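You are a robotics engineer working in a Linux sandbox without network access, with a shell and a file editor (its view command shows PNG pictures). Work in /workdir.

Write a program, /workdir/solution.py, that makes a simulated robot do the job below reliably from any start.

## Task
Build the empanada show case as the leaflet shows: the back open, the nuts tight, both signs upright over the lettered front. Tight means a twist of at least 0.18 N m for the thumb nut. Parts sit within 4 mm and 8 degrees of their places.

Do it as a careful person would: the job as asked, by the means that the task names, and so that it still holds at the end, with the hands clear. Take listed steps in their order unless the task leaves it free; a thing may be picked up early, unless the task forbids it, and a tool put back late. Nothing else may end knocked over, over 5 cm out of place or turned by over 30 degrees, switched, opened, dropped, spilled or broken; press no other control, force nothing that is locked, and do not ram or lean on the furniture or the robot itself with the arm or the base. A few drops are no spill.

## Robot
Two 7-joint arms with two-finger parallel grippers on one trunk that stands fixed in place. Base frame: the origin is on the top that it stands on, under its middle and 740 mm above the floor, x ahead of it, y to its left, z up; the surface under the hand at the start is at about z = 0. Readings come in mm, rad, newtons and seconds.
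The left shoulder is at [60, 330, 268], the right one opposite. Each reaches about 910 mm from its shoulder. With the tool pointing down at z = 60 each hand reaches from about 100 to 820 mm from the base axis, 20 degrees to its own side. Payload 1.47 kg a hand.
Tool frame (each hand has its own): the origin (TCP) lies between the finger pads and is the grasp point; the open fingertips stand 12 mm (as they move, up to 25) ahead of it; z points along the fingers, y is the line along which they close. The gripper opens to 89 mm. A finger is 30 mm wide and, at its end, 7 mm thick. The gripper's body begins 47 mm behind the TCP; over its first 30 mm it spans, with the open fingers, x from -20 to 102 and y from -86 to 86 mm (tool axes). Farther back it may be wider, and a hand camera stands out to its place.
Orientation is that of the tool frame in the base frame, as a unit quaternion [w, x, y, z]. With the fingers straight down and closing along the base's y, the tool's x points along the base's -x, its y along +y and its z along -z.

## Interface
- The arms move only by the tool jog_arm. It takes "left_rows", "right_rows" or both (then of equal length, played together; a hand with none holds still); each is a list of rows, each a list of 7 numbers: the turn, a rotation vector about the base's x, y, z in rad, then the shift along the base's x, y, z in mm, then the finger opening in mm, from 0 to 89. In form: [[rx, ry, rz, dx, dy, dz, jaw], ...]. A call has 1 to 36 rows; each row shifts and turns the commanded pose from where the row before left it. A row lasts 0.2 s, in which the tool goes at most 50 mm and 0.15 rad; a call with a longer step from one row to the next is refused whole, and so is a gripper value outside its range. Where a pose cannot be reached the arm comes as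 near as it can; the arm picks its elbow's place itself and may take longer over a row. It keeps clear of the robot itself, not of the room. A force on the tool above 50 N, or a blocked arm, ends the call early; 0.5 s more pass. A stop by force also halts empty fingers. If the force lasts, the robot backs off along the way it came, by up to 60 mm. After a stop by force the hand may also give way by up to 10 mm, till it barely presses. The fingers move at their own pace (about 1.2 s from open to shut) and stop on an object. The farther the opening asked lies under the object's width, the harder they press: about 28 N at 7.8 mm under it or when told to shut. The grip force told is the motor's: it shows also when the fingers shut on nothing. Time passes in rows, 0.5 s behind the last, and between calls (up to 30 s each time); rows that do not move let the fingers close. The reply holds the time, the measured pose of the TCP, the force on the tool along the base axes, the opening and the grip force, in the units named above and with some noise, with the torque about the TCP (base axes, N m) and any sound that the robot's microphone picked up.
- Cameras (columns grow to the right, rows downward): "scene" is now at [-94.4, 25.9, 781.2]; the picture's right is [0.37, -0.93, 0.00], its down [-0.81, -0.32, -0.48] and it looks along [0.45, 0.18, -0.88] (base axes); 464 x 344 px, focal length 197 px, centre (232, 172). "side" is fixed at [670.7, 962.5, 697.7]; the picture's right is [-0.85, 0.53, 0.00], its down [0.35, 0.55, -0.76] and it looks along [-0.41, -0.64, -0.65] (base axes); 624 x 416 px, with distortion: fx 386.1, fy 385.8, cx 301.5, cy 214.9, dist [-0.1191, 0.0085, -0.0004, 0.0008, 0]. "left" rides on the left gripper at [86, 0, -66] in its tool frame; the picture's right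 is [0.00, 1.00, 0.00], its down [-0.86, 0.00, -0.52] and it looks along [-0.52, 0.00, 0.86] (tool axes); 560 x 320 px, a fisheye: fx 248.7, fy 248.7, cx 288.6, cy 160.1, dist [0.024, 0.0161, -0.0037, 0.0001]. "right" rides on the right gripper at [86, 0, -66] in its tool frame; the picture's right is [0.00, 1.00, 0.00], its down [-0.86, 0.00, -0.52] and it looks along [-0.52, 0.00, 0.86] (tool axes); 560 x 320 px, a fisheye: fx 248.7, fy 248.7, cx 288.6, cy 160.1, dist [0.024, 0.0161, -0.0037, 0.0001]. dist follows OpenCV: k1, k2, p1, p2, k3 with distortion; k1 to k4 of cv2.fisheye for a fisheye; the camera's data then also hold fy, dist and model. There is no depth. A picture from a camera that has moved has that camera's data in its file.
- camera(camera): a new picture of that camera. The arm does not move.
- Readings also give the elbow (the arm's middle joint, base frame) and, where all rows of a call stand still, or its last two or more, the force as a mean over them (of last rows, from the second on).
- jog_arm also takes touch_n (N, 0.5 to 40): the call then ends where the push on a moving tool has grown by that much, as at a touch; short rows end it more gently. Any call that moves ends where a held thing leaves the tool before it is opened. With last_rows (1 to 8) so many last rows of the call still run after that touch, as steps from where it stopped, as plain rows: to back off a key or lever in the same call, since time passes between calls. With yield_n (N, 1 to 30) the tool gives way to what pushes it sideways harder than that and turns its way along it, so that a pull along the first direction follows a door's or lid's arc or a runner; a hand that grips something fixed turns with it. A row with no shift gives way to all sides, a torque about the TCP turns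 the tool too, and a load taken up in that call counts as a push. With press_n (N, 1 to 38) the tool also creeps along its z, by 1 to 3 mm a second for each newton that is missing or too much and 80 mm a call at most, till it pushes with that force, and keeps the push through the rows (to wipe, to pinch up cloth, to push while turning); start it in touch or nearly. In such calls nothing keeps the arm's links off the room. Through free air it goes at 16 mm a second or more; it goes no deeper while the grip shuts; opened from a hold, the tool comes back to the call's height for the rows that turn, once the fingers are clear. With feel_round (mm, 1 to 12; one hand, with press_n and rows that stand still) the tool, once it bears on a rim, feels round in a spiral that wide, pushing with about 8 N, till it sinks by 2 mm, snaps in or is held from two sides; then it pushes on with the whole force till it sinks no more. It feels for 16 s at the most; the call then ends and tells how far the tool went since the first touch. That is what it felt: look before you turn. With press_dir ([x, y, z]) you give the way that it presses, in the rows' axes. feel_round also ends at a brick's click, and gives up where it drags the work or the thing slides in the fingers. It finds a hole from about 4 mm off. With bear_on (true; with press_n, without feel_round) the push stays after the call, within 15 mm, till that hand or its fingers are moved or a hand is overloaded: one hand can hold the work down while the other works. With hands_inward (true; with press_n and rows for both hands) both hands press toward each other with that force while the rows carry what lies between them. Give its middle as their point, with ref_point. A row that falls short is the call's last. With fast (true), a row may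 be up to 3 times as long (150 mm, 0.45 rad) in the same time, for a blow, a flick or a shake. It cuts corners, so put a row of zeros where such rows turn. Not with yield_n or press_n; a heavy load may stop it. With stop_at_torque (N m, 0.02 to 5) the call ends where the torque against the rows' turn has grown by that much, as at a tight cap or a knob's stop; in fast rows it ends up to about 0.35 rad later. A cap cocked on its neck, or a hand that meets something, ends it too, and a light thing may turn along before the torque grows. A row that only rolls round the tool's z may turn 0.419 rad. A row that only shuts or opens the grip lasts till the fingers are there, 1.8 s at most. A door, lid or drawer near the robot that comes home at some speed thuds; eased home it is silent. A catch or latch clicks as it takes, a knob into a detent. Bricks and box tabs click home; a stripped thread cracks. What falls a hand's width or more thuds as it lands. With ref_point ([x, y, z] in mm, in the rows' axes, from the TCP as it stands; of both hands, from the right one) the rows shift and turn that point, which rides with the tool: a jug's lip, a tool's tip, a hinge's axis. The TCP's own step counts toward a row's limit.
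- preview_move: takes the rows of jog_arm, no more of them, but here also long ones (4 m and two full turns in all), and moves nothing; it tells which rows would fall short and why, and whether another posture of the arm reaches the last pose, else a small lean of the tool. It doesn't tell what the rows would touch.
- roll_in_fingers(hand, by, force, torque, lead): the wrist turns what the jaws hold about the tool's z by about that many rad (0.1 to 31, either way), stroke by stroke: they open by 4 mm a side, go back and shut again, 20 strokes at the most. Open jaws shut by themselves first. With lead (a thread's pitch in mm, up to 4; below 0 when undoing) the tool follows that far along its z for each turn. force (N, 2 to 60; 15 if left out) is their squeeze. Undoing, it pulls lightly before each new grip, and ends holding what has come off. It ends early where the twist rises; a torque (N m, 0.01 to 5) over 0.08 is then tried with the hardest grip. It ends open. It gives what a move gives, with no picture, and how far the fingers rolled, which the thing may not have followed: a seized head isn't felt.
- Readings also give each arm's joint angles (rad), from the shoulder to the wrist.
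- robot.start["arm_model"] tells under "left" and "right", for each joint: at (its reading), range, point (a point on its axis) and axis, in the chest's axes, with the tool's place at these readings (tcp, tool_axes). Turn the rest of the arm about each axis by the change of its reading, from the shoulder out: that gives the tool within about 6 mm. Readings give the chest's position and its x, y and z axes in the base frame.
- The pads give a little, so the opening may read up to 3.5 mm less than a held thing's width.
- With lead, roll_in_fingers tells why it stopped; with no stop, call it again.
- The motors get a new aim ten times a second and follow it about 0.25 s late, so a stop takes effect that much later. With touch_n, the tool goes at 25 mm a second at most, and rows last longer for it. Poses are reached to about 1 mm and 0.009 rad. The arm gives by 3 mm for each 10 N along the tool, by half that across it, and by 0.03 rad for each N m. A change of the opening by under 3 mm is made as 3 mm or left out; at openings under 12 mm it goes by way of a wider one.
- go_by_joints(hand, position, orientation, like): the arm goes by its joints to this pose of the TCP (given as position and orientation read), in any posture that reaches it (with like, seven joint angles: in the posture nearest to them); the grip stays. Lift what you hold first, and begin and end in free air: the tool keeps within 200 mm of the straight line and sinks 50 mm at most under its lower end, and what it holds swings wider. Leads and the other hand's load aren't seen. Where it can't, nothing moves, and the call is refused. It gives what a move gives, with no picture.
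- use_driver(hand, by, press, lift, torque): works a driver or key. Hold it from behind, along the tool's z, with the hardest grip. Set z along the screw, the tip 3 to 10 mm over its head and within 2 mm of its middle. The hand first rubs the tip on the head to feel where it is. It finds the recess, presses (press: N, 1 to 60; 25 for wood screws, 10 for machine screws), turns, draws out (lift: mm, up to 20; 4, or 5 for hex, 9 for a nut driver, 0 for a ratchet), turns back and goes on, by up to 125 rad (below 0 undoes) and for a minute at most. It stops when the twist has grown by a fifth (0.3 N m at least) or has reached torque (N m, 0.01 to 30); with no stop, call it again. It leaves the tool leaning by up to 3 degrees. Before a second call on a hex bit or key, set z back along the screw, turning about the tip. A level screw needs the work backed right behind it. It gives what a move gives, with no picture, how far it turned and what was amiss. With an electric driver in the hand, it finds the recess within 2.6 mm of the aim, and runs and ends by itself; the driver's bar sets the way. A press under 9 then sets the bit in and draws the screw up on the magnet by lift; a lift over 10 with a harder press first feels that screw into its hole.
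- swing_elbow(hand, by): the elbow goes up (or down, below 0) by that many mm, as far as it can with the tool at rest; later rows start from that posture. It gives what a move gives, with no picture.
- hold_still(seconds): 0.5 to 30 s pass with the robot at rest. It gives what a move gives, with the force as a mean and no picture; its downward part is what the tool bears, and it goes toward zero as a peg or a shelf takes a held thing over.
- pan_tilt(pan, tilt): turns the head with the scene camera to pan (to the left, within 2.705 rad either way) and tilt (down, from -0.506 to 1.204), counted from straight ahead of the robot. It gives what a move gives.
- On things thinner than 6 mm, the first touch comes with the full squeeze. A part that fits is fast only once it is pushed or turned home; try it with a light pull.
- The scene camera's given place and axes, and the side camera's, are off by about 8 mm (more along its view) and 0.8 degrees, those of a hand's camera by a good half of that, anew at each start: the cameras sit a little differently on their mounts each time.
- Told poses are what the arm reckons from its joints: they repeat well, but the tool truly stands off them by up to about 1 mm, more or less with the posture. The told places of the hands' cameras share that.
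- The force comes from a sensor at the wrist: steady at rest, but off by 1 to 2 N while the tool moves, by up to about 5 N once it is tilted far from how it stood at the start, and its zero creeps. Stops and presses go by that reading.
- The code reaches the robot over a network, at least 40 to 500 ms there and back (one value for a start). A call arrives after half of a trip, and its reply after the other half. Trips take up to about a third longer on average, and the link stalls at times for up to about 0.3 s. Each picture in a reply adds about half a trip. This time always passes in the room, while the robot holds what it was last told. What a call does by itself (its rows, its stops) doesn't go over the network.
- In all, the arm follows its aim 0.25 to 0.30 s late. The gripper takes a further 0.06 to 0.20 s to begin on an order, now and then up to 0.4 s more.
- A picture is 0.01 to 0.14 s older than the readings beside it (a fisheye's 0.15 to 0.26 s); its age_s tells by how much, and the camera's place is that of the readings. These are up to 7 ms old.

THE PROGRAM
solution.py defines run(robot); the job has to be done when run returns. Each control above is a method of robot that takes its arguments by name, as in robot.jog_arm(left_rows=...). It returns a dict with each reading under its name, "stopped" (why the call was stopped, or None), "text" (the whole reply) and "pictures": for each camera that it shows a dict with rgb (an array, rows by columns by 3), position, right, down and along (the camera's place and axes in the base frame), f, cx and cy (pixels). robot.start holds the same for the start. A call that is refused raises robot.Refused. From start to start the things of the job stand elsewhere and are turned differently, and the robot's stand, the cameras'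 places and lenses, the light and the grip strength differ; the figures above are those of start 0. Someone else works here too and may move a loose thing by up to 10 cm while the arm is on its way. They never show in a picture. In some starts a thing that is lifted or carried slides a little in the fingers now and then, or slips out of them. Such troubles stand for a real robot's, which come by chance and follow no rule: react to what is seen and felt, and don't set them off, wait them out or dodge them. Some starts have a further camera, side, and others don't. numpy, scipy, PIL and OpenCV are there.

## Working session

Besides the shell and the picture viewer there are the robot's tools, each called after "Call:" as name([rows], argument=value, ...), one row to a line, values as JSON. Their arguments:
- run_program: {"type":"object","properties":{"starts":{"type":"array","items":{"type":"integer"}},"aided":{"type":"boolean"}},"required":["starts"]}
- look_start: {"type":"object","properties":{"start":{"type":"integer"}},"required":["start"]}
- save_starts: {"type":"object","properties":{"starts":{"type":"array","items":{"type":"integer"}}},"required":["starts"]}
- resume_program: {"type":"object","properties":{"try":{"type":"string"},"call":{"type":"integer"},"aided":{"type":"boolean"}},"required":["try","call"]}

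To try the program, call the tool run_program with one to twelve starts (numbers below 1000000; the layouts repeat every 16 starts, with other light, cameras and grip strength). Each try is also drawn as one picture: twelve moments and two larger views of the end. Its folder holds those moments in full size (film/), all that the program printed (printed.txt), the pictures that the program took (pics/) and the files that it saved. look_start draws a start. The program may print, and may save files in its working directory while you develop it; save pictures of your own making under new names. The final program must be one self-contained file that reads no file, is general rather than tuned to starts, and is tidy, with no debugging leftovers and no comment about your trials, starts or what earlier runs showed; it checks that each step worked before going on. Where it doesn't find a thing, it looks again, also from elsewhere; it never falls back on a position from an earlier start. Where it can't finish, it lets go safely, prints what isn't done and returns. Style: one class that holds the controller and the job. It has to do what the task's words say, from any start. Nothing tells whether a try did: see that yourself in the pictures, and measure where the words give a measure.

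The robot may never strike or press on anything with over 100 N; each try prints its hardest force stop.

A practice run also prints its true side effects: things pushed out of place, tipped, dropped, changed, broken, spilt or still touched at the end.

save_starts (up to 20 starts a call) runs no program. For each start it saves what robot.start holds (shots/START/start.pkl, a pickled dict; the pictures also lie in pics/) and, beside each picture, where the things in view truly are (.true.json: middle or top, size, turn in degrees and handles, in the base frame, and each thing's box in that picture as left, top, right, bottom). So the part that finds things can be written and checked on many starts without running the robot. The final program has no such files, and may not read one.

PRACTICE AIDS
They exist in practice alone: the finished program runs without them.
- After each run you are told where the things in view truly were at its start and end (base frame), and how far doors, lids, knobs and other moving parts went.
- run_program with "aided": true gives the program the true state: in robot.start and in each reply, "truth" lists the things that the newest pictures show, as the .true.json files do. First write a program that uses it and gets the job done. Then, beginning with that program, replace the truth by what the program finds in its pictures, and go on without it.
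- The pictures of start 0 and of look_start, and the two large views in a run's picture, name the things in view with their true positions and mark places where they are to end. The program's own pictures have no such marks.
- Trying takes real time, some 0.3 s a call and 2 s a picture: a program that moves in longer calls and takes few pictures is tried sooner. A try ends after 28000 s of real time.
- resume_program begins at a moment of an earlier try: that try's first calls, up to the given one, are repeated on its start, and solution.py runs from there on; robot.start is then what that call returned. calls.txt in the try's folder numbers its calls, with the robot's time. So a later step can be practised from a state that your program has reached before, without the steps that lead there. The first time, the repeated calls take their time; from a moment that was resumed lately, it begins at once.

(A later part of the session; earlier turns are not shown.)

```bash
cd /workdir && cat mk.sh && wc -l src/* && cat src/a_head.py src/b_move.py
```

```text
#!/bin/bash
# mk.sh [final | python expression for ONLY]
cd /workdir; cat src/a_head.py src/b_move.py src/b_see.py src/c_job.py > solution.py
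if [ "$1" != final ]; then cat src/dev.py >> solution.py; echo "ONLY = ${1:-None}" >> solution.py; fi
python3 -m py_compile solution.py && wc -l solution.py
  252 src/a_head.py
  197 src/b_move.py
  203 src/b_see.py
  344 src/c_job.py
   84 src/dev.py
 1080 total
"""Builds the empanada show case.

Things are found in the pictures of a hand camera: roughly by colour and shape on
a plan of the table, then exactly by fitting their edges. Lengths are in mm and
angles in degrees. Poses are 4 x 4 matrices in the robot's base frame. A thing's
own frame lies in the middle of its underside, with x along its length; the case
has its lettered front towards its -y.
"""
import itertools
from types import SimpleNamespace

import cv2
import numpy as np
from numpy.linalg import inv, norm
from scipy.optimize import least_squares
from scipy.spatial.transform import Rotation

# Half length, half width and height.
SIZE = {
    'base': (120, 80, 27), 'roof': (120, 80, 6), 'tray': (75, 42.5, 20),
    'tea light': (19, 19, 16), 'nut': (13, 13, 13), 'post': (12, 12, 120),
    'long pane': (94.5, 2, 118), 'short pane': (54.5, 2, 118),
    'black sign': (28, 3, 44), 'yellow sign': (28, 3, 44),
    'post rack': (113.5, 20, 8), 'pane rack': (109, 56, 8), 'sign rack': (39, 39.5, 8),
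}
ROUND = ('tea light', 'nut')
RACKS = {
    'pane rack': [('long pane', 0, 45), ('short pane', 45, 0), ('short pane', -45, -45)],
    'post rack': [('post', x, 0) for x in (-90, -30, 30, 90)],
    'sign rack': [('yellow sign', 0, 24), ('black sign', 0, -24)],
}
RODS = [(102, -62), (102, 62), (-102, 62), (-102, -62)]
RINGS = (-28, 28)
HOLDERS = {'black sign': (-42, -52), 'yellow sign': (42, -52)}
DECK, LEDGE, EAVES, ROOF_TOP, ROD_TOP = 27, 53, 147, 153, 167  # heights of the case
PITCH = 1.0  # of the rods' thread
TIGHT = 0.27  # N m

# Height of the TCP over the thing's underside, its width there, and the opening to come with.
GRASP = {
    'tea light': (31, 38, 58), 'tray': (16.5, 85, 89), 'post': (105, 24, 42),
    'long pane': (105, 4, 24), 'short pane': (105, 4, 24), 'roof': (35.5, 20, 46),
    'nut': (28.5, 26, 46), 'black sign': (46, 6, 24), 'yellow sign': (46, 6, 24),
}
CRUISE = 315  # height at which the TCP crosses the table
SURVEY = [(400, 560, 180), (300, 400, 90), (400, 300, 180), (300, 200, -90),
          (220, -20, -90), (300, -170, 180), (380, 0, 180)]  # x, y and yaw of the hand

# Colour contrasts that mark an edge; ANY takes every change of colour.
RED, WARM, YELLOW, BLACK, ANY = (1, -.5, -.5), (1, 0, -1), (.3, .7, -1), (-.5, -.5, 0), (0, 0, 0)

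DOWN = np.diag([-1.0, 1.0, -1.0, 1.0])  # the tool with its fingers straight down
TABLE = ((0, -360), (640, 720))  # the area in which things are sought


class Trouble(Exception):
    """A step did not go as planned."""


def pose(x=0, y=0, z=0, roll=0, pitch=0, yaw=0):
    """A shift and a turn, the latter given as a rotation vector."""
    matrix = np.eye(4)
    matrix[:3, :3] = cv2.Rodrigues(np.radians([float(roll), pitch, yaw]))[0]
    matrix[:3, 3] = x, y, z
    return matrix


def at(frame, points):
    return np.asarray(points, float) @ frame[:3, :3].T + frame[:3, 3]


def heading(frame):
    return np.degrees(np.arctan2(frame[1, 0], frame[0, 0]))


def apart(a, b):
    """Distance of two poses in plan."""
    return norm(a[:2, 3] - b[:2, 3])


def difference(a, b):
    """The shift and the rotation vector that lead from pose a to pose b."""
    return np.r_[b[:3, 3] - a[:3, 3], Rotation.from_matrix(b[:3, :3] @ a[:3, :3].T).as_rotvec(degrees=True)]


def between(a, b, share):
    change = share * difference(a, b)
    result = pose(0, 0, 0, *change[3:]) @ a
    result[:3, 3] = a[:3, 3] + change[:3]
    return result


def turns(kind):
    """The turns about the upright after which a thing has the same outline."""
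    return range(0, 360, 15 if kind in ROUND else 90 if kind in ('post', 'sign rack') else 180)


def ramp(value, zero, one):
    return np.clip((value - zero) / (one - zero), 0, 1)


def fingertip(opening):
    """How far the fingertips stand ahead of the TCP."""
    return np.interp(opening, (0, 26, 38, 60, 89), (24.7, 25.2, 24.2, 21.0, 12.2))


def block(low, high, step):
    """Points that fill a box."""
    axes = [np.linspace(a, b, int(np.ceil((b - a) / step)) + 1) for a, b in zip(low, high)]
    return np.stack(np.meshgrid(*axes), -1).reshape(-1, len(axes))


def hand_points(opening):
    """Points that fill the hand and its camera, in the tool's frame."""
    gap, tip = opening / 2, fingertip(opening)
    finger = np.vstack([block((-15, gap, tip - 14), (15, gap + 8, tip), 6),
                        block((-15, gap, tip - 40), (15, gap + 16, tip - 14), 8),
                        block((-15, gap, -47), (15, gap + 44, tip - 42), 8)])
    boxes = [((-22, -42 - gap, -77), (22, 42 + gap, -47)), ((-42, -58, -250), (42, 58, -77)),
             ((70, -17, -100), (115, 17, -47)), ((-57, -20, -135), (100, 20, -77))]
    return np.vstack([finger, finger * [1, -1, 1], *(block(low, high, 10) for low, high in boxes)])


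def bulk(kind):
    """Upright boxes that hold a thing: rows of x, y, half length, half width and height."""
    boxes = [(0, 0, *SIZE[kind])]
    if kind == 'base':
        boxes += [(x, y, 3, 3, ROD_TOP) for x, y in RODS] + [(x, 0, 12, 48, LEDGE + 9) for x in (-70, 70)]
    if kind == 'roof':
        boxes += [(0, 0, 28, 10, 34)] + [(x, y, 32, 7, 17) for x, y in HOLDERS.values()]
    return boxes


def moved(frame, edges):
    return np.c_[at(frame, edges[:, :3]), edges[:, 3:6] @ frame[:3, :3].T, edges[:, 6:]]


# An edge is a row of point, direction and contrast, with the thing on its left.

def line(a, b, count, contrast=ANY):
    a, b = np.array(a, float), np.array(b, float)
    share = (np.arange(count)[:, None] + 0.5) / count
    return np.hstack([a + share * (b - a), np.tile([*(b - a) / norm(b - a), *contrast], (count, 1))])


def circle(x, y, z, radius, count, contrast=ANY):
    angle = np.linspace(0, 2 * np.pi, count, endpoint=False)
    c, s, o = np.cos(angle), np.sin(angle), np.zeros(count)
    return np.c_[x + radius * c, y + radius * s, z + o, -s, c, o, np.tile(contrast, (count, 1))]


def rounded(edges, radius, eye):
    """The outline, seen from the eye, of edges that are rounded by a radius."""
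    outward = np.cross(edges[:, 3:6], eye - edges[:, :3])
    return np.c_[edges[:, :3] + radius * outward / norm(outward, axis=1)[:, None], edges[:, 3:]]


def tube(axis, radius, eye):
    return rounded(np.vstack([axis, axis * [1, 1, 1, -1, -1, -1, 1, 1, 1]]), radius, eye)


def rim(half_x, half_y, top, inset, step, contrast=ANY, foot=None, eye=None, x=0, y=0):
    """The sides of a rectangle; with a foot, those that face the eye are taken down there."""
    sides = []
    for normal, out, half in (((1, 0), half_x, half_y), ((0, 1), half_y, half_x),
                              ((-1, 0), half_x, half_y), ((0, -1), half_y, half_x)):
        middle = np.array([x + out * normal[0], y + out * normal[1], top], float)
        if foot is not None and (eye - middle)[:2] @ normal > 0:
            middle[2] = foot
        along = np.array([-normal[1], normal[0], 0]) * max(half - inset, 0.5)
        sides.append(line(middle - along, middle + along, max(2, int(2 * norm(along) / step)), contrast))
    return np.vstack(sides)


def flanks(half_x, half_y, low, high, count, eye, contrast=ANY):
    """The two upright edges that bound a box as seen from the eye."""
    corners = np.array(list(itertools.product((-half_x, half_x), (-half_y, half_y))))
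    sight = (corners - eye[:2]) @ [1, 1j]
    bearing = np.angle(sight / -(eye[0] + 1j * eye[1]))
    left, right = corners[bearing.argmax()], corners[bearing.argmin()]
    return np.vstack([line((*left, high), (*left, low), count, contrast),
                      line((*right, low), (*right, high), count, contrast)])


def outline(kind, eye):
    """The edges of a thing that show from an eye, both in the thing's frame."""
    if kind == 'ring':
        return tube(circle(0, 0, 3, 21.9, 20, YELLOW), 2.2, eye)
    if kind == 'rod':
        return tube(line((0, 0, 60), (0, 0, 150), 14), 2.8, eye)
    if kind == 'rod tip':
        return np.vstack([tube(line((0, 0, 155), (0, 0, 165), 5), 2.8, eye), circle(0, 0, ROD_TOP, 2.5, 8)])
    half_x, half_y, height = SIZE[kind]
    if kind == 'base':
        bound = rim(half_x - 2.8, half_y - 2.8, height - 2.8, 28, 4, RED, 3.8, eye)
        facing = bound[bound[:, 2] < 10, :]
        brow = np.c_[facing[:, :2] + 1.8 * facing[:, [4, 3]] * [1, -1], np.full(len(facing), height - 0.7), facing[:, 3:]]
        return np.vstack([rounded(bound, 2.8, eye), brow])
    if kind == 'roof':
        return np.vstack([rounded(rim(half_x - 1, half_y - 1, height - 1, 4, 5, WARM, 1, eye), 1, eye)]
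                         + [circle(x, y, height, 4.2, 8) for x, y in RODS]
                         + [rim(28.9, 3.5, 17, 1.5, 3, BLACK, x=x, y=y) for x, y in HOLDERS.values()])
    if kind in RACKS:
        return rim(half_x, half_y, height, 4, 4, WARM, 0, eye)
    if kind == 'tray':
        return rounded(rim(half_x - 1.3, half_y - 1.6, height - 1, 10, 3), 1, eye)
    if kind in ROUND:
        foot = circle(0, 0, 0, half_x, 40)
        facing = ((eye - foot[:, :3]) * foot[:, :3])[:, :2].sum(1) > 0
        hole = [circle(0, 0, height, 3, 16)] if kind == 'nut' else []
        return np.vstack([circle(0, 0, height, half_x - 0.3, 40), foot[facing][::2], *hole])
    if kind == 'post':
        quarter = np.vstack([line((11.7, -11, height), (11.7, -4, height), 4),
                             line((11.7, 4, height), (11.7, 11, height), 4),
                             line((11, -3.2, height), (8, -3.2, height), 2),
                             line((8, 3.2, height), (11, 3.2, height), 2),
                             line((6.8, -2.5, height), (6.8, 2.5, height), 2),
                             line((3.7, 2.8, height), (3.7, -2.8, height), 3)])
        return np.vstack([moved(pose(yaw=turn), quarter) for turn in turns(kind)]
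                         + [flanks(11.8, 11.8, 4, height - 4, 16, eye)])
    if kind.endswith('pane'):
        x = half_x - 13.6
        return tube(np.vstack([line((-x, 0, 30), (-x, 0, 98), 16, RED), line((x, 0, 30), (x, 0, 98), 16, RED),
                               line((6 - x, 0, 105), (x - 6, 0, 105), 24, RED)]), 2.2, eye)
    contrast = YELLOW if kind == 'yellow sign' else BLACK
    top = rim(half_x - 0.3, half_y - 0.3, height, 1, 2.5, contrast)
    far = np.cross(top[:, 3:6], eye - top[:, :3])[:, 2] > 0
    return np.vstack([top[far], flanks(half_x - 0.2, half_y - 0.2, 14, height - 2, 12, eye, contrast)])


def stencil(kind):
    """How a thing looks from above: rows of (tint, height, weight, points in plan)."""
    half_x, half_y, height = SIZE[kind]
    margin = 8 if kind in ROUND else 14
    points = block((-half_x - margin, -half_y - margin), (half_x + margin, half_y + margin), margin / 10)
    if kind in ROUND:
        beyond = norm(points, axis=1) - half_x
    else:
        beyond = (abs(points) - [half_x, half_y]).max(1)
    inside, around = points[beyond < -1], points[(beyond > 3) & (beyond < margin)]
    if kind == 'tea light':
        return [('ring', height, 0.8, points[abs(beyond) < 1]), ('cream', height, 0.4, inside),
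                ('cream', height, -0.4, around), ('warm', height, -1, inside), ('dark', height, -0.5, inside)]
    if kind == 'nut':
        return [('ring', height, 0.5, points[abs(beyond) < 1]), ('yellow', height, 0.6, inside),
                ('warm', height, -0.8, around)]
    tint = {'base': 'red', 'tray': 'dark'}.get(kind, 'wood')
    rows = [(tint, height, 1, inside), (tint, height, -1, around)]
    if kind == 'roof':
        front = block((-74, -59), (74, -45), 1)
        rows += [('yellow', 17, 0.3, front), ('yellow', 17, -0.3, -front)]
    return rows


class Builder:
    """Does the job with the left hand; the right one stays out of the way."""

    def __init__(self, robot):
        self.robot = robot
        self.reading = dict(robot.start)
        self.mount = np.eye(4)  # the camera's true place, seen from the told one
        self.white = None  # the camera's colour cast
        self.case = None  # pose of the base
        self.bench = None  # a free patch of the table
        self.loose, self.built = [], []  # things on the table, and on the case in its frame
        self.held = self.hold = None  # the thing in the hand, and its pose in the tool's frame
        self.use('left')

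    # ---------------------------------------------------------------- moving

    def use(self, hand):
        self.hand, self.model = hand, self.robot.start['arm_model'][hand]
        self.shoulder = np.add(self.robot.start['chest position'], self.model['point'][0])
        self.aim, self.jaw = self.tool(), min(self.read('width'), 89)

    def call(self, control, **arguments):
        reply = getattr(self.robot, control)(**arguments)
        self.reading.update(reply)
        return reply

    def read(self, name):
        return self.reading[f'{self.hand}_{name}']

    def tool(self):
        """The measured pose of the tool."""
        tool = pose(*self.read('position'))
        tool[:3, :3] = Rotation.from_quat(np.roll(self.read('orientation'), -1)).as_matrix()
        return tool

    def rows(self, path, jaws):
        changes = [difference(a, b) for a, b in zip([self.aim, *path], path)]
        return [np.r_[np.radians(c[3:]), c[:3], jaw].tolist() for c, jaw in zip(changes, jaws)]

    def follow(self, path, jaws=None, **options):
        """Leads the tool through a path of one pose a row; tells whether nothing stopped it."""
        jaws = jaws or [self.jaw] * len(path)
        for first in range(0, len(path), 36):
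            start, part = self.aim, path[first:first + 36]
            reply = self.call('jog_arm', **{f'{self.hand}_rows': self.rows(part, jaws[first:])}, **options)
            self.aim, self.jaw = part[-1], jaws[first + len(part) - 1]
            short = 'out of reach' in reply['text']
            if "on the row's line" in reply['text']:
                passed = [between(a, b, k / 20) for a, b in zip([start, *part], part) for k in range(21)]
                self.aim = min(passed, key=lambda where: norm(difference(where, self.tool())))
            elif reply['stopped'] or short or 'press_n' in options:
                self.aim = self.tool()
            if self.held and not self.gripping(self.held.kind):
                raise Trouble(f'the {self.held.kind} left the fingers')
            if short:
                raise Trouble('the arm could not reach')
            if reply['stopped']:
                return False
        return True

    def straight(self, target, step):
        change = difference(self.aim, target)
        count = int(max(norm(change[:3]) / step, norm(change[3:]) / min(step, 8))) + 1
        return [between(self.aim, target, (k + 1) / count) for k in range(count)]

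    def move(self, target, step=40):
        """Moves straight through free air."""
        if not self.follow(self.straight(target, step)):
            raise Trouble('the hand met something')

    def touch(self, target, force=3, step=3):
        """Moves slowly and straight; tells whether the tool touched something on its way."""
        return not self.follow(self.straight(target, step), touch_n=force)

    def feel(self, radius):
        """Feels round for the way in, pressing down."""
        self.follow([self.aim] * 3, press_n=8, feel_round=radius)

    def grip(self, opening):
        self.follow([self.aim], [float(np.clip(opening, 0, 89))])

    def gripping(self, kind):
        return -2.5 < self.read('width') - GRASP[kind][1] < 2

    @staticmethod
    def backed(tool):
        """The tool drawn back along its fingers to cruising height."""
        return tool @ pose(z=min(0, (CRUISE - tool[2, 3]) / tool[2, 2]))

    def polar(self, tool):
        """A pose as bearing and distance from the shoulder, height, and twist of the wrist."""
        x, y = tool[:2, 3] - self.shoulder[:2]
        bearing, yaw = np.degrees([np.arctan2(y, x), np.arctan2(-tool[0, 1], tool[1, 1])])
        return np.array([bearing, np.hypot(x, y), tool[2, 3], (yaw - bearing) % 360 - 180])

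    def upright(self, bearing, distance, height, twist):
        return (pose(*self.shoulder[:2], yaw=bearing) @ pose(distance, 0, height, yaw=twist + 180)) @ DOWN

    def posture(self, target):
        """Joint angles for a pose, with the elbow over the line from shoulder to hand."""
        points, axes = np.array(self.model['point']), np.array(self.model['axis'])
        home = pose(*self.model['tcp'])
        home[:3, :3] = np.transpose(self.model['tool_axes'])

        def miss(angles):
            arm = pose(*self.robot.start['chest position'])
            for turn, point, axis in zip(np.degrees(angles - self.model['at']), points, axes):
                arm = arm @ pose(*point, *turn * axis) @ pose(*-point)
            return np.r_[((arm @ home - target) / [1, 1, 1, 300]).ravel(), angles[2]]

        bearing, _, _, twist = np.radians(self.polar(target))
        return least_squares(miss, [bearing * axes[0, 2], 0, 0, 1.8, 0, 1.4, twist * axes[6, 2]]).x

    def rise(self):
        if self.aim[2, 3] < CRUISE - 1:
            self.move(self.backed(self.aim))

    def travel(self, target):
        """Rises, then crosses the table to a high pose: by the joints, or with a load in an even sweep."""
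        self.rise()
        if not self.held:
            turn = np.roll(Rotation.from_matrix(target[:3, :3]).as_quat(), 1)
            try:
                stopped = self.call('go_by_joints', hand=self.hand, position=target[:3, 3].tolist(),
                                    orientation=turn.tolist(), like=self.posture(target).tolist())['stopped']
                self.aim = self.tool() if stopped else target
                if not stopped:
                    return
            except self.robot.Refused:
                pass
        start, end = self.polar(self.aim), self.polar(target)
        leans = inv(self.upright(*start)) @ self.aim, inv(self.upright(*end)) @ target

        def sweep(shares):
            return [self.upright(*start + share * (end - start)) @ between(*leans, share) for share in shares]

        coarse = sweep(np.linspace(0, 1, 11))
        pace = max(max(norm(change[:3]) / 46, norm(change[3:]) / 8) for change in map(difference, coarse, coarse[1:]))
        speeds = np.r_[0.3, 0.7, np.ones(max(0, int(10 * pace))), 0.7, 0.3]
        if not self.follow(sweep(np.cumsum(speeds) / speeds.sum())):
            raise Trouble('the hand met something')

    # ---------------------------------------------------------------- choosing poses

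    def clearance(self, tool, opening, ignore):
        """The room that the hand has in a pose, from the table, the robot's feet and the things."""
        points = at(tool, hand_points(opening))
        room = [at(tool, [115, 0, -47])[2]]  # under the camera
        things = [(thing.kind, thing.where) for thing in self.loose if thing is not ignore]
        things += [(thing.kind, self.case @ thing.where) for thing in self.built] + [('base', self.case)]
        for kind, where in things:
            if apart(where, tool) < 380:
                local = at(inv(where), points)
                room += [(abs(local - [x, y, -999]) - [half_x, half_y, top + 999]).max(1).min()
                         for x, y, half_x, half_y, top in bulk(kind)]
        for x, y, radius, top in self.feet():
            room.append(np.maximum(norm(points[:, :2] - [x, y], axis=1) - radius, points[:, 2] - top).min())
        return min(room)

    def feet(self):
        """The robot's own upright parts: x, y, radius and height."""
        x, y, z = self.shoulder
        return [(x, y, 50, z + 60), (x, y, 64, 12), (x, -y, 50, z + 60), (0, 0, 25, 800), (20, 0, 55, 115)]

    def strain(self, tool):
        """How ill a pose suits the arm, in the same coin as millimetres of missing room."""
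        flange = at(tool, [0, 0, -247]) - self.shoulder
        outward = np.r_[flange[:2], 0] - tool[:3, 2] * (flange[:2] @ tool[:2, 2])
        reach = norm(flange - 76 * outward / norm(outward))
        twist = abs(self.polar(tool)[3])
        return max(0, 165 - reach) / 2 + max(0, reach - 630) * 2 + max(0, twist - 150) + 99 * (twist > 168)

    def ranked(self, tools, opening, ignore=None):
        """Poses of the tool, best first: with room, easy for the arm, upright, and the camera away from the leaflet."""
        def cost(tool):
            way = [between(tool, self.backed(tool), share) for share in ((0, 1) if tool[2, 2] < -0.999 else (0, .2, .5, 1))]
            room = min(self.clearance(where, opening, ignore) for where in way[:-1])
            lean = np.degrees(np.arccos(min(1, -tool[2, 2])))
            return (max(0, 20 - room) + 6 * max(0, 4 - room) + max(map(self.strain, way))
                    + 12 * (lean > 8) + lean / 5 + 6 * max(0, tool[0, 0]) * ramp(tool[0, 3], 250, 350)
                    + abs(self.polar(tool)[3] - self.polar(self.aim)[3]) / 120)

        return sorted(tools, key=cost)

    def reachable(self, tool):
        rows = self.rows(self.straight(tool, 40), itertools.repeat(self.jaw))
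        return 'every row is in reach' in self.call('preview_move', **{f'{self.hand}_rows': rows})['text']

    def go_over(self, tools, opening, ignore=None):
        """Brings the hand high over the best of some poses that it can reach, and returns that pose."""
        for tool in self.ranked(tools, opening, ignore)[:6]:
            self.travel(self.backed(tool))
            if self.reachable(tool):
                return tool
        raise Trouble('the arm could not reach')
```

```bash
cd /workdir && cat src/c_job.py
```

```text
    # ---------------------------------------------------------------- keeping track of things

    def look(self):
        self.call('hold_still', seconds=0.5)
        return self.develop(self.call('camera', camera=self.hand)['pictures'][self.hand], self.tool(), self.read('width'))

    def identify(self, kind, views, count):
        """Up to so many loose things of a kind, found by colour and borne out by their edges."""
        taken = [('base', self.case)] + [(thing.kind, thing.where) for thing in self.loose]
        parts = [(kind, pose())] + [(part, pose(x, y, SIZE[kind][2])) for part, x, y in RACKS.get(kind, [])]
        found = []
        for score, rough in self.spot(kind, views, taken, count + 2 * (kind in RACKS)):
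            fits = [self.fit(parts, rough @ pose(yaw=turn), views, (8, 8, 0, 0, 0, 0 if kind in ROUND else 4))
                    for turn in (turns(kind) if kind in RACKS else [0])]
            where, quality = max(fits, key=lambda fit: fit[1])
            if score + quality > 0.8:
                found.append((score + quality, where))
        return [SimpleNamespace(kind=kind, where=where) for _, where in sorted(found, key=lambda f: -f[0])[:count]]

    def calibrate(self, views):
        """Finds the base, with its front towards the robot, and measures the camera's mount on it."""
        score, base = self.spot('base', views, [])[0]
        if score < 0.4:
            raise Trouble('the base is not in sight')
        base = base @ pose(yaw=180 * (base[:2, 1] @ base[:2, 3] < 0))
        for turn in (90, 0, -90, 180):
            tool = base @ pose(z=CRUISE - 30, yaw=turn) @ pose(x=-60) @ DOWN
            self.travel(tool)
            views = views + [self.look()]
        self.case = self.align_camera(views, base)

    def survey(self):
        """Looks over the whole table and takes stock of what is not built in yet."""
        views = []
        for x, y, yaw in SURVEY:
            self.travel(pose(x, y, CRUISE + 55, yaw=yaw) @ pose(pitch=12) @ DOWN)
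            views.append(self.look())
        if self.case is None:
            self.calibrate(views)
        elif not self.track_case(views):
            self.seek_case(views)
        self.loose = []
        for kind, count in (('roof', 1), ('pane rack', 1), ('post rack', 1), ('sign rack', 1),
                            ('tray', 1), ('tea light', 2), ('nut', 4)):
            count -= len(self.has(kind))
            self.loose += self.identify(kind, views, count) if count else []
        for rack in [thing for thing in self.loose if thing.kind in RACKS]:
            for kind, x, y in RACKS[rack.kind]:
                where, quality = self.fit(kind, rack.where @ pose(x, y, SIZE[rack.kind][2]), views, (2, 2, 0, 0, 0, 1))
                if quality > 0.2:
                    self.loose.append(SimpleNamespace(kind=kind, where=where))

    def has(self, kind):
        return [thing for thing in self.built if thing.kind == kind]

    def landmarks(self):
        """The parts of the case that show where it stands, as far as it is built."""
        tips = [('rod tip', pose(x, y)) for x, y in RODS]
        if self.has('roof'):
            return [('roof', pose(z=EAVES))] + tips
        rods = [('rod', place) for _, place in tips if all(apart(place, post.where) > 1 for post in self.has('post'))]
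        rings = [] if self.has('tray') else [('ring', pose(x, 0, DECK)) for x in RINGS]
        return [('base', pose())] + tips + rods + rings

    def track_case(self, views, doubt=(3, 3, 0, 0, 0, 1)):
        """Follows small shifts of the case; tells whether it is still there."""
        where, quality = self.fit(self.landmarks(), self.case, views, doubt)
        if quality > 0.4:
            self.case = where
        return quality > 0.4

    def seek_case(self, views):
        kind, height = ('roof', EAVES) if self.has('roof') else ('base', 0)
        _, rough = self.spot(kind, views, [], floor=height)[0]
        self.case = rough @ pose(z=-height, yaw=180 * (rough[:2, 0] @ self.case[:2, 0] < 0))
        if not self.track_case(views, (8, 8, 0, 0, 0, 4)):
            raise Trouble('the case is not in sight')

    def track_loose(self, thing):
        """Takes a new look at a thing on the table."""
        doubt = (7, 7, 0, 0, 0, 0 if thing.kind in ROUND else 4)
        where, quality = self.fit(thing.kind, thing.where, [self.look()], doubt)
        if quality < 0.35:
            raise Trouble(f'the {thing.kind} is not where it was')
        thing.where = where

    def track_held(self, view):
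        """Measures how far the held thing has slid down in the fingers, then masks it out of the view."""
        kind = self.held.kind
        if not kind.endswith('pane'):
            where, quality = self.fit(kind, view.tool @ pose(z=4) @ self.hold, [view], (0, 0, 9, 0, 0, 0), view.tool)
            self.fit(kind, where, [view], (2, 0, 2, 0, 3, 0), view.tool)
            if quality > 0.4:
                self.hold = inv(view.tool) @ where
        self.mask_held(view, kind, self.hold)

    def mask_held(self, view, kind, hold):
        half_x, half_y, height = np.add(SIZE[kind], 1)
        self.hide(view, at(view.tool @ hold, block((-half_x, -half_y, 0), (half_x, half_y, height), 10)))

    # ---------------------------------------------------------------- taking and setting down

    def grasps(self, thing):
        """All ways to take a thing; leaning ones pivot near the low corner of the fingertips."""
        height = GRASP[thing.kind][0]
        upright = [pose(z=height, yaw=turn) for turn in turns(thing.kind)]
        if self.strain(thing.where @ upright[0] @ DOWN) > 0 and not thing.kind.endswith('pane'):
            leaning = [grasp @ pose(z=-23.5, pitch=lean) @ pose(-8 * np.sign(lean), 0, 25)
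                       for grasp in upright for lean in (-30, -22, -12, 12, 22, 30)]
            upright += leaning
        return [thing.where @ grasp @ DOWN for grasp in upright]

    def take(self, thing):
        """Picks a thing up, looking at it from high up and from close by."""
        kind = thing.kind
        height, width, opening = GRASP[kind]
        grasp = inv(thing.where) @ self.go_over(self.grasps(thing), opening, thing)
        hover = pose(z=height - max(top for *_, top in bulk(kind)) - 40)
        self.jaw = opening
        if kind.endswith('pane'):  # it can't be seen edge on
            self.move(max((thing.where @ grasp @ hover @ pose(45, y, -70) for y in (-80, 80)),
                          key=lambda tool: self.polar(tool)[1]))
            self.track_loose(thing)
            self.move(thing.where @ grasp @ hover @ pose(z=-5))
        else:
            self.track_loose(thing)
            self.move(thing.where @ grasp @ hover)
            self.track_loose(thing)
        self.move(thing.where @ grasp @ hover, 20)
        if self.touch(thing.where @ grasp, 5, 5):
            raise Trouble(f'the fingers met something at the {kind}')
        self.grip(width - 9)
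        if not self.gripping(kind):
            raise Trouble(f'the fingers missed the {kind}')
        self.loose = [other for other in self.loose if other is not thing]
        self.held, self.hold = thing, inv(grasp)
        self.move(pose(z=22) @ self.aim, 6)
        self.rise()

    def release(self):
        """Lets go and draws the hand back."""
        thing, self.held = self.held, None
        self.grip(GRASP[thing.kind][2])
        self.move(self.aim @ pose(z=-30), 15)
        self.rise()

    def fetch(self, kind):
        """Takes a thing of a kind with the fingers straight down, moving it to the bench first if need be."""
        things = [thing for thing in self.loose if thing.kind == kind]
        if not things:
            raise Trouble(f'no {kind} is in sight')
        thing = min(things, key=lambda thing: apart(thing.where, self.case))
        self.take(thing)
        if self.hold[2, 2] > -0.995:
            self.set_down()
            self.take(thing)

    def set_down(self):
        """Stands the held thing on a free patch of the table."""
        thing = self.held
        spots = [self.bench @ pose(x, y, yaw=turn) for x, y in ((0, 0), (70, -40), (-70, -40)) for turn in range(0, 360, 45)]
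        tool = self.go_over([spot @ inv(self.hold) for spot in spots], GRASP[thing.kind][2])
        self.move(pose(z=15) @ tool)
        self.touch(pose(z=-4) @ tool, 2)
        thing.where = tool @ self.hold
        self.loose.append(thing)
        self.release()

    # ---------------------------------------------------------------- building

    def bring(self, place, entry):
        """Carries the held thing to just over its place on the case; returns the TCP's height at that place.

        The entry is the height at which the thing's underside first meets the case.
        """
        kind = self.held.kind
        options = [self.case @ place @ pose(yaw=turn) @ inv(self.hold) for turn in ([0] if kind == 'roof' else turns(kind))]
        place = inv(self.case) @ self.go_over(options, GRASP[kind][2]) @ self.hold
        hover = pose(z=entry + 14 - place[2, 3])
        for close in (False, True)[:1 + (entry + GRASP[kind][0] < CRUISE - 70)]:
            view = self.look()
            self.track_held(view)
            hidden = kind in ('tray', 'roof') or (close and kind == 'tea light')
            if not hidden and not self.track_case([view]):
                raise Trouble('the case is not where it was')
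            self.move(hover @ self.case @ place @ inv(self.hold))
        return (place @ inv(self.hold))[2, 3]

    def sink(self, height, force=3, step=3):
        """Lowers the tool till it touches or is a little under a height; returns by how much it is left higher."""
        if self.aim[2, 3] > height:
            self.touch(pose(z=height - 3 - self.aim[2, 3]) @ self.aim, force, step)
        return self.tool()[2, 3] - height

    def seat(self, height, slack=3, radius=3):
        """Lowers the held thing into its place, feeling round where it stops short."""
        for attempt in range(4):
            if self.sink(height) < slack:
                return
            if attempt < 3:
                self.feel(radius)
        raise Trouble(f'the {self.held.kind} would not go home')

    def set_light(self, place):
        self.seat(self.bring(place, DECK + 6))

    def set_tray(self, place):
        self.seat(self.bring(place, LEDGE + 9))

    def set_post(self, place):
        """Threads the post on its rod and brings it down inside the bracket at the deck's corner."""
        height = self.bring(place, ROD_TOP)
        self.seat(height + ROD_TOP - DECK - 10, radius=4)
        if self.sink(height + 18, 7, 5) > 3:
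            raise Trouble('the post stuck on its rod')
        foot = self.aim @ self.hold
        inward = at(self.case, place[:3, 3] - 0.5 * np.sign(place[:3, 3]))[:2] - foot[:2, 3]
        self.move(pose(*inward * min(1, 1.5 / norm(inward))) @ self.aim)
        self.seat(height)

    def set_pane(self, place):
        """Dips one corner into its slot, slides it to the slot's back, and levels the pane into the other slot."""
        self.bring(place, EAVES + 6)
        half = SIZE[self.held.kind][0]
        corner = self.aim @ self.hold @ pose(x=half)
        corner[2, 3] = EAVES
        slant = np.degrees(4 / half)

        def posed(along, across, height, slant, swing=0):
            return corner @ pose(along, across, height, yaw=swing) @ pose(pitch=slant) @ pose(x=-half) @ inv(self.hold)

        def dipped(tool):
            return at(inv(corner) @ tool @ self.hold, [half, 0, 0])

        self.move(posed(-1, 7, 20, slant), 10)
        if not self.touch(posed(-1, 7, -8, slant), 2, 3):
            raise Trouble('the pane met no post')
        self.hold = pose(z=dipped(self.tool())[2]) @ self.hold  # it may have slid in the fingers
        self.move(posed(-1, 7, 3, slant))
        for across in (0, 1.4, -1.4, 2.8, -2.8):
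            self.move(posed(-1.7, across, 3, slant), 10)
            if not self.touch(posed(-1.7, across, -4.5, slant), 2, 2):
                break
        else:
            raise Trouble('the pane found no slot')
        self.touch(posed(5, across, -4.5, slant), 2, 1)
        along = dipped(self.aim)[0] - 0.3
        for swing in np.degrees(np.array([0, 1.4, -1.4, 2.8, -2.8]) / (2 * half)):
            self.move(posed(along, across, -4.5, slant, swing), 2)
            if not self.touch(posed(along, across, -6, 0, swing), 2.5, 1):
                break
        else:
            raise Trouble('the pane found no second slot')
        self.touch(posed(along - 0.7, across, -25, 0, swing), 4, 3)
        if self.sink(posed(0, 0, DECK - EAVES, 0)[2, 3], 5, 5) > 3:
            raise Trouble('the pane stuck in its slots')

    def set_roof(self, place):
        self.seat(self.bring(place, ROD_TOP))

    def set_sign(self, place):
        self.seat(self.bring(place, EAVES + 17))

    def set_nut(self, place):
        self.seat(self.bring(place, ROD_TOP), slack=10.5)
        self.screw(place)

    def screw(self, place):
        """Runs the nut down with long strokes of the wrist and a light grip, then tightens it."""
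        nut, self.held = self.held, None
        width = GRASP['nut'][1]
        bearing, distance, height, twist = self.polar(self.aim)
        twists = np.arange(-165, 166, 5)
        fits = [place[1, 3] < 0 or self.upright(bearing, distance, height, t)[:3, 0] @ self.case[:3, 1] < 0.4 for t in twists]
        span = max((list(run) for fit, run in itertools.groupby(zip(twists, fits), key=lambda pair: pair[1]) if fit), key=len)
        first, last = span[-1][0], span[0][0]
        floor = ROOF_TOP + GRASP['nut'][0]
        height = self.tool()[2, 3]

        def stroke(start, end, low, step=23):
            count = int(abs(end - start) / step) + 1
            return [self.upright(bearing, distance, low, t) for t in np.linspace(start, end, count + 1)[1:]]

        turned = 0
        while turned < 11 * 360:
            twist, was = self.polar(self.aim)[3], self.aim[2, 3]
            path = [self.aim, pose(z=9) @ self.aim, *stroke(twist, first, was + 9)]
            height = max(floor, height - PITCH * (first - last) / 360)
            path += [self.upright(bearing, distance, height, first)] * 2
            self.follow(path, [width + 8] * (len(path) - 1) + [width - 3])
            if not self.follow(stroke(first, last, height), stop_at_torque=0.06):
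                break
            turned += first - last
        else:
            raise Trouble('the nut never came tight')
        self.call('roll_in_fingers', hand=self.hand, by=3, torque=TIGHT, lead=PITCH)
        self.aim, self.held = self.tool(), nut

    def build_in(self, kind, place, method):
        """One step of the leaflet."""
        for attempt in range(3):
            try:
                if attempt or not any(thing.kind == kind for thing in self.loose):
                    self.survey()
                self.fetch(kind)
                method(place)
                self.release()
                self.built.append(SimpleNamespace(kind=kind, where=place))
                view = self.look()
                self.track_case([view])
                self.fit(kind, self.case @ place, [view], (3, 3, 0, 0, 0, 0 if kind in ROUND else 3))
                return
            except Trouble as trouble:
                print(f'{kind}: {trouble}')
                if self.held and self.gripping(kind):
                    raise
                self.held = None
                self.grip(GRASP[kind][2])
                self.rise()
        raise Trouble(f'the {kind} is not in place')

    def steps(self):
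        yield from (('tea light', pose(x, 0, DECK), self.set_light) for x in RINGS)
        yield 'tray', pose(z=LEDGE), self.set_tray
        yield from (('post', pose(x, y, DECK), self.set_post) for x, y in RODS)
        yield from (('short pane', pose(x, 0, DECK, yaw=90), self.set_pane) for x in (-RODS[0][0], RODS[0][0]))
        yield 'long pane', pose(0, RODS[0][1], DECK), self.set_pane
        yield 'roof', pose(z=EAVES), self.set_roof
        yield from (('nut', pose(x, y, ROOF_TOP), self.set_nut) for x, y in RODS)
        yield from ((kind, pose(x, y, ROOF_TOP), self.set_sign) for kind, (x, y) in HOLDERS.items())

    def run(self):
        self.use('right')
        self.travel(self.upright(-35, 300, CRUISE + 65, 35))
        self.use('left')
        self.survey()
        self.bench = next(thing.where for thing in self.loose if thing.kind == 'roof')
        for step in self.steps():
            self.build_in(*step)


def run(robot):
    Builder(robot).run()
```

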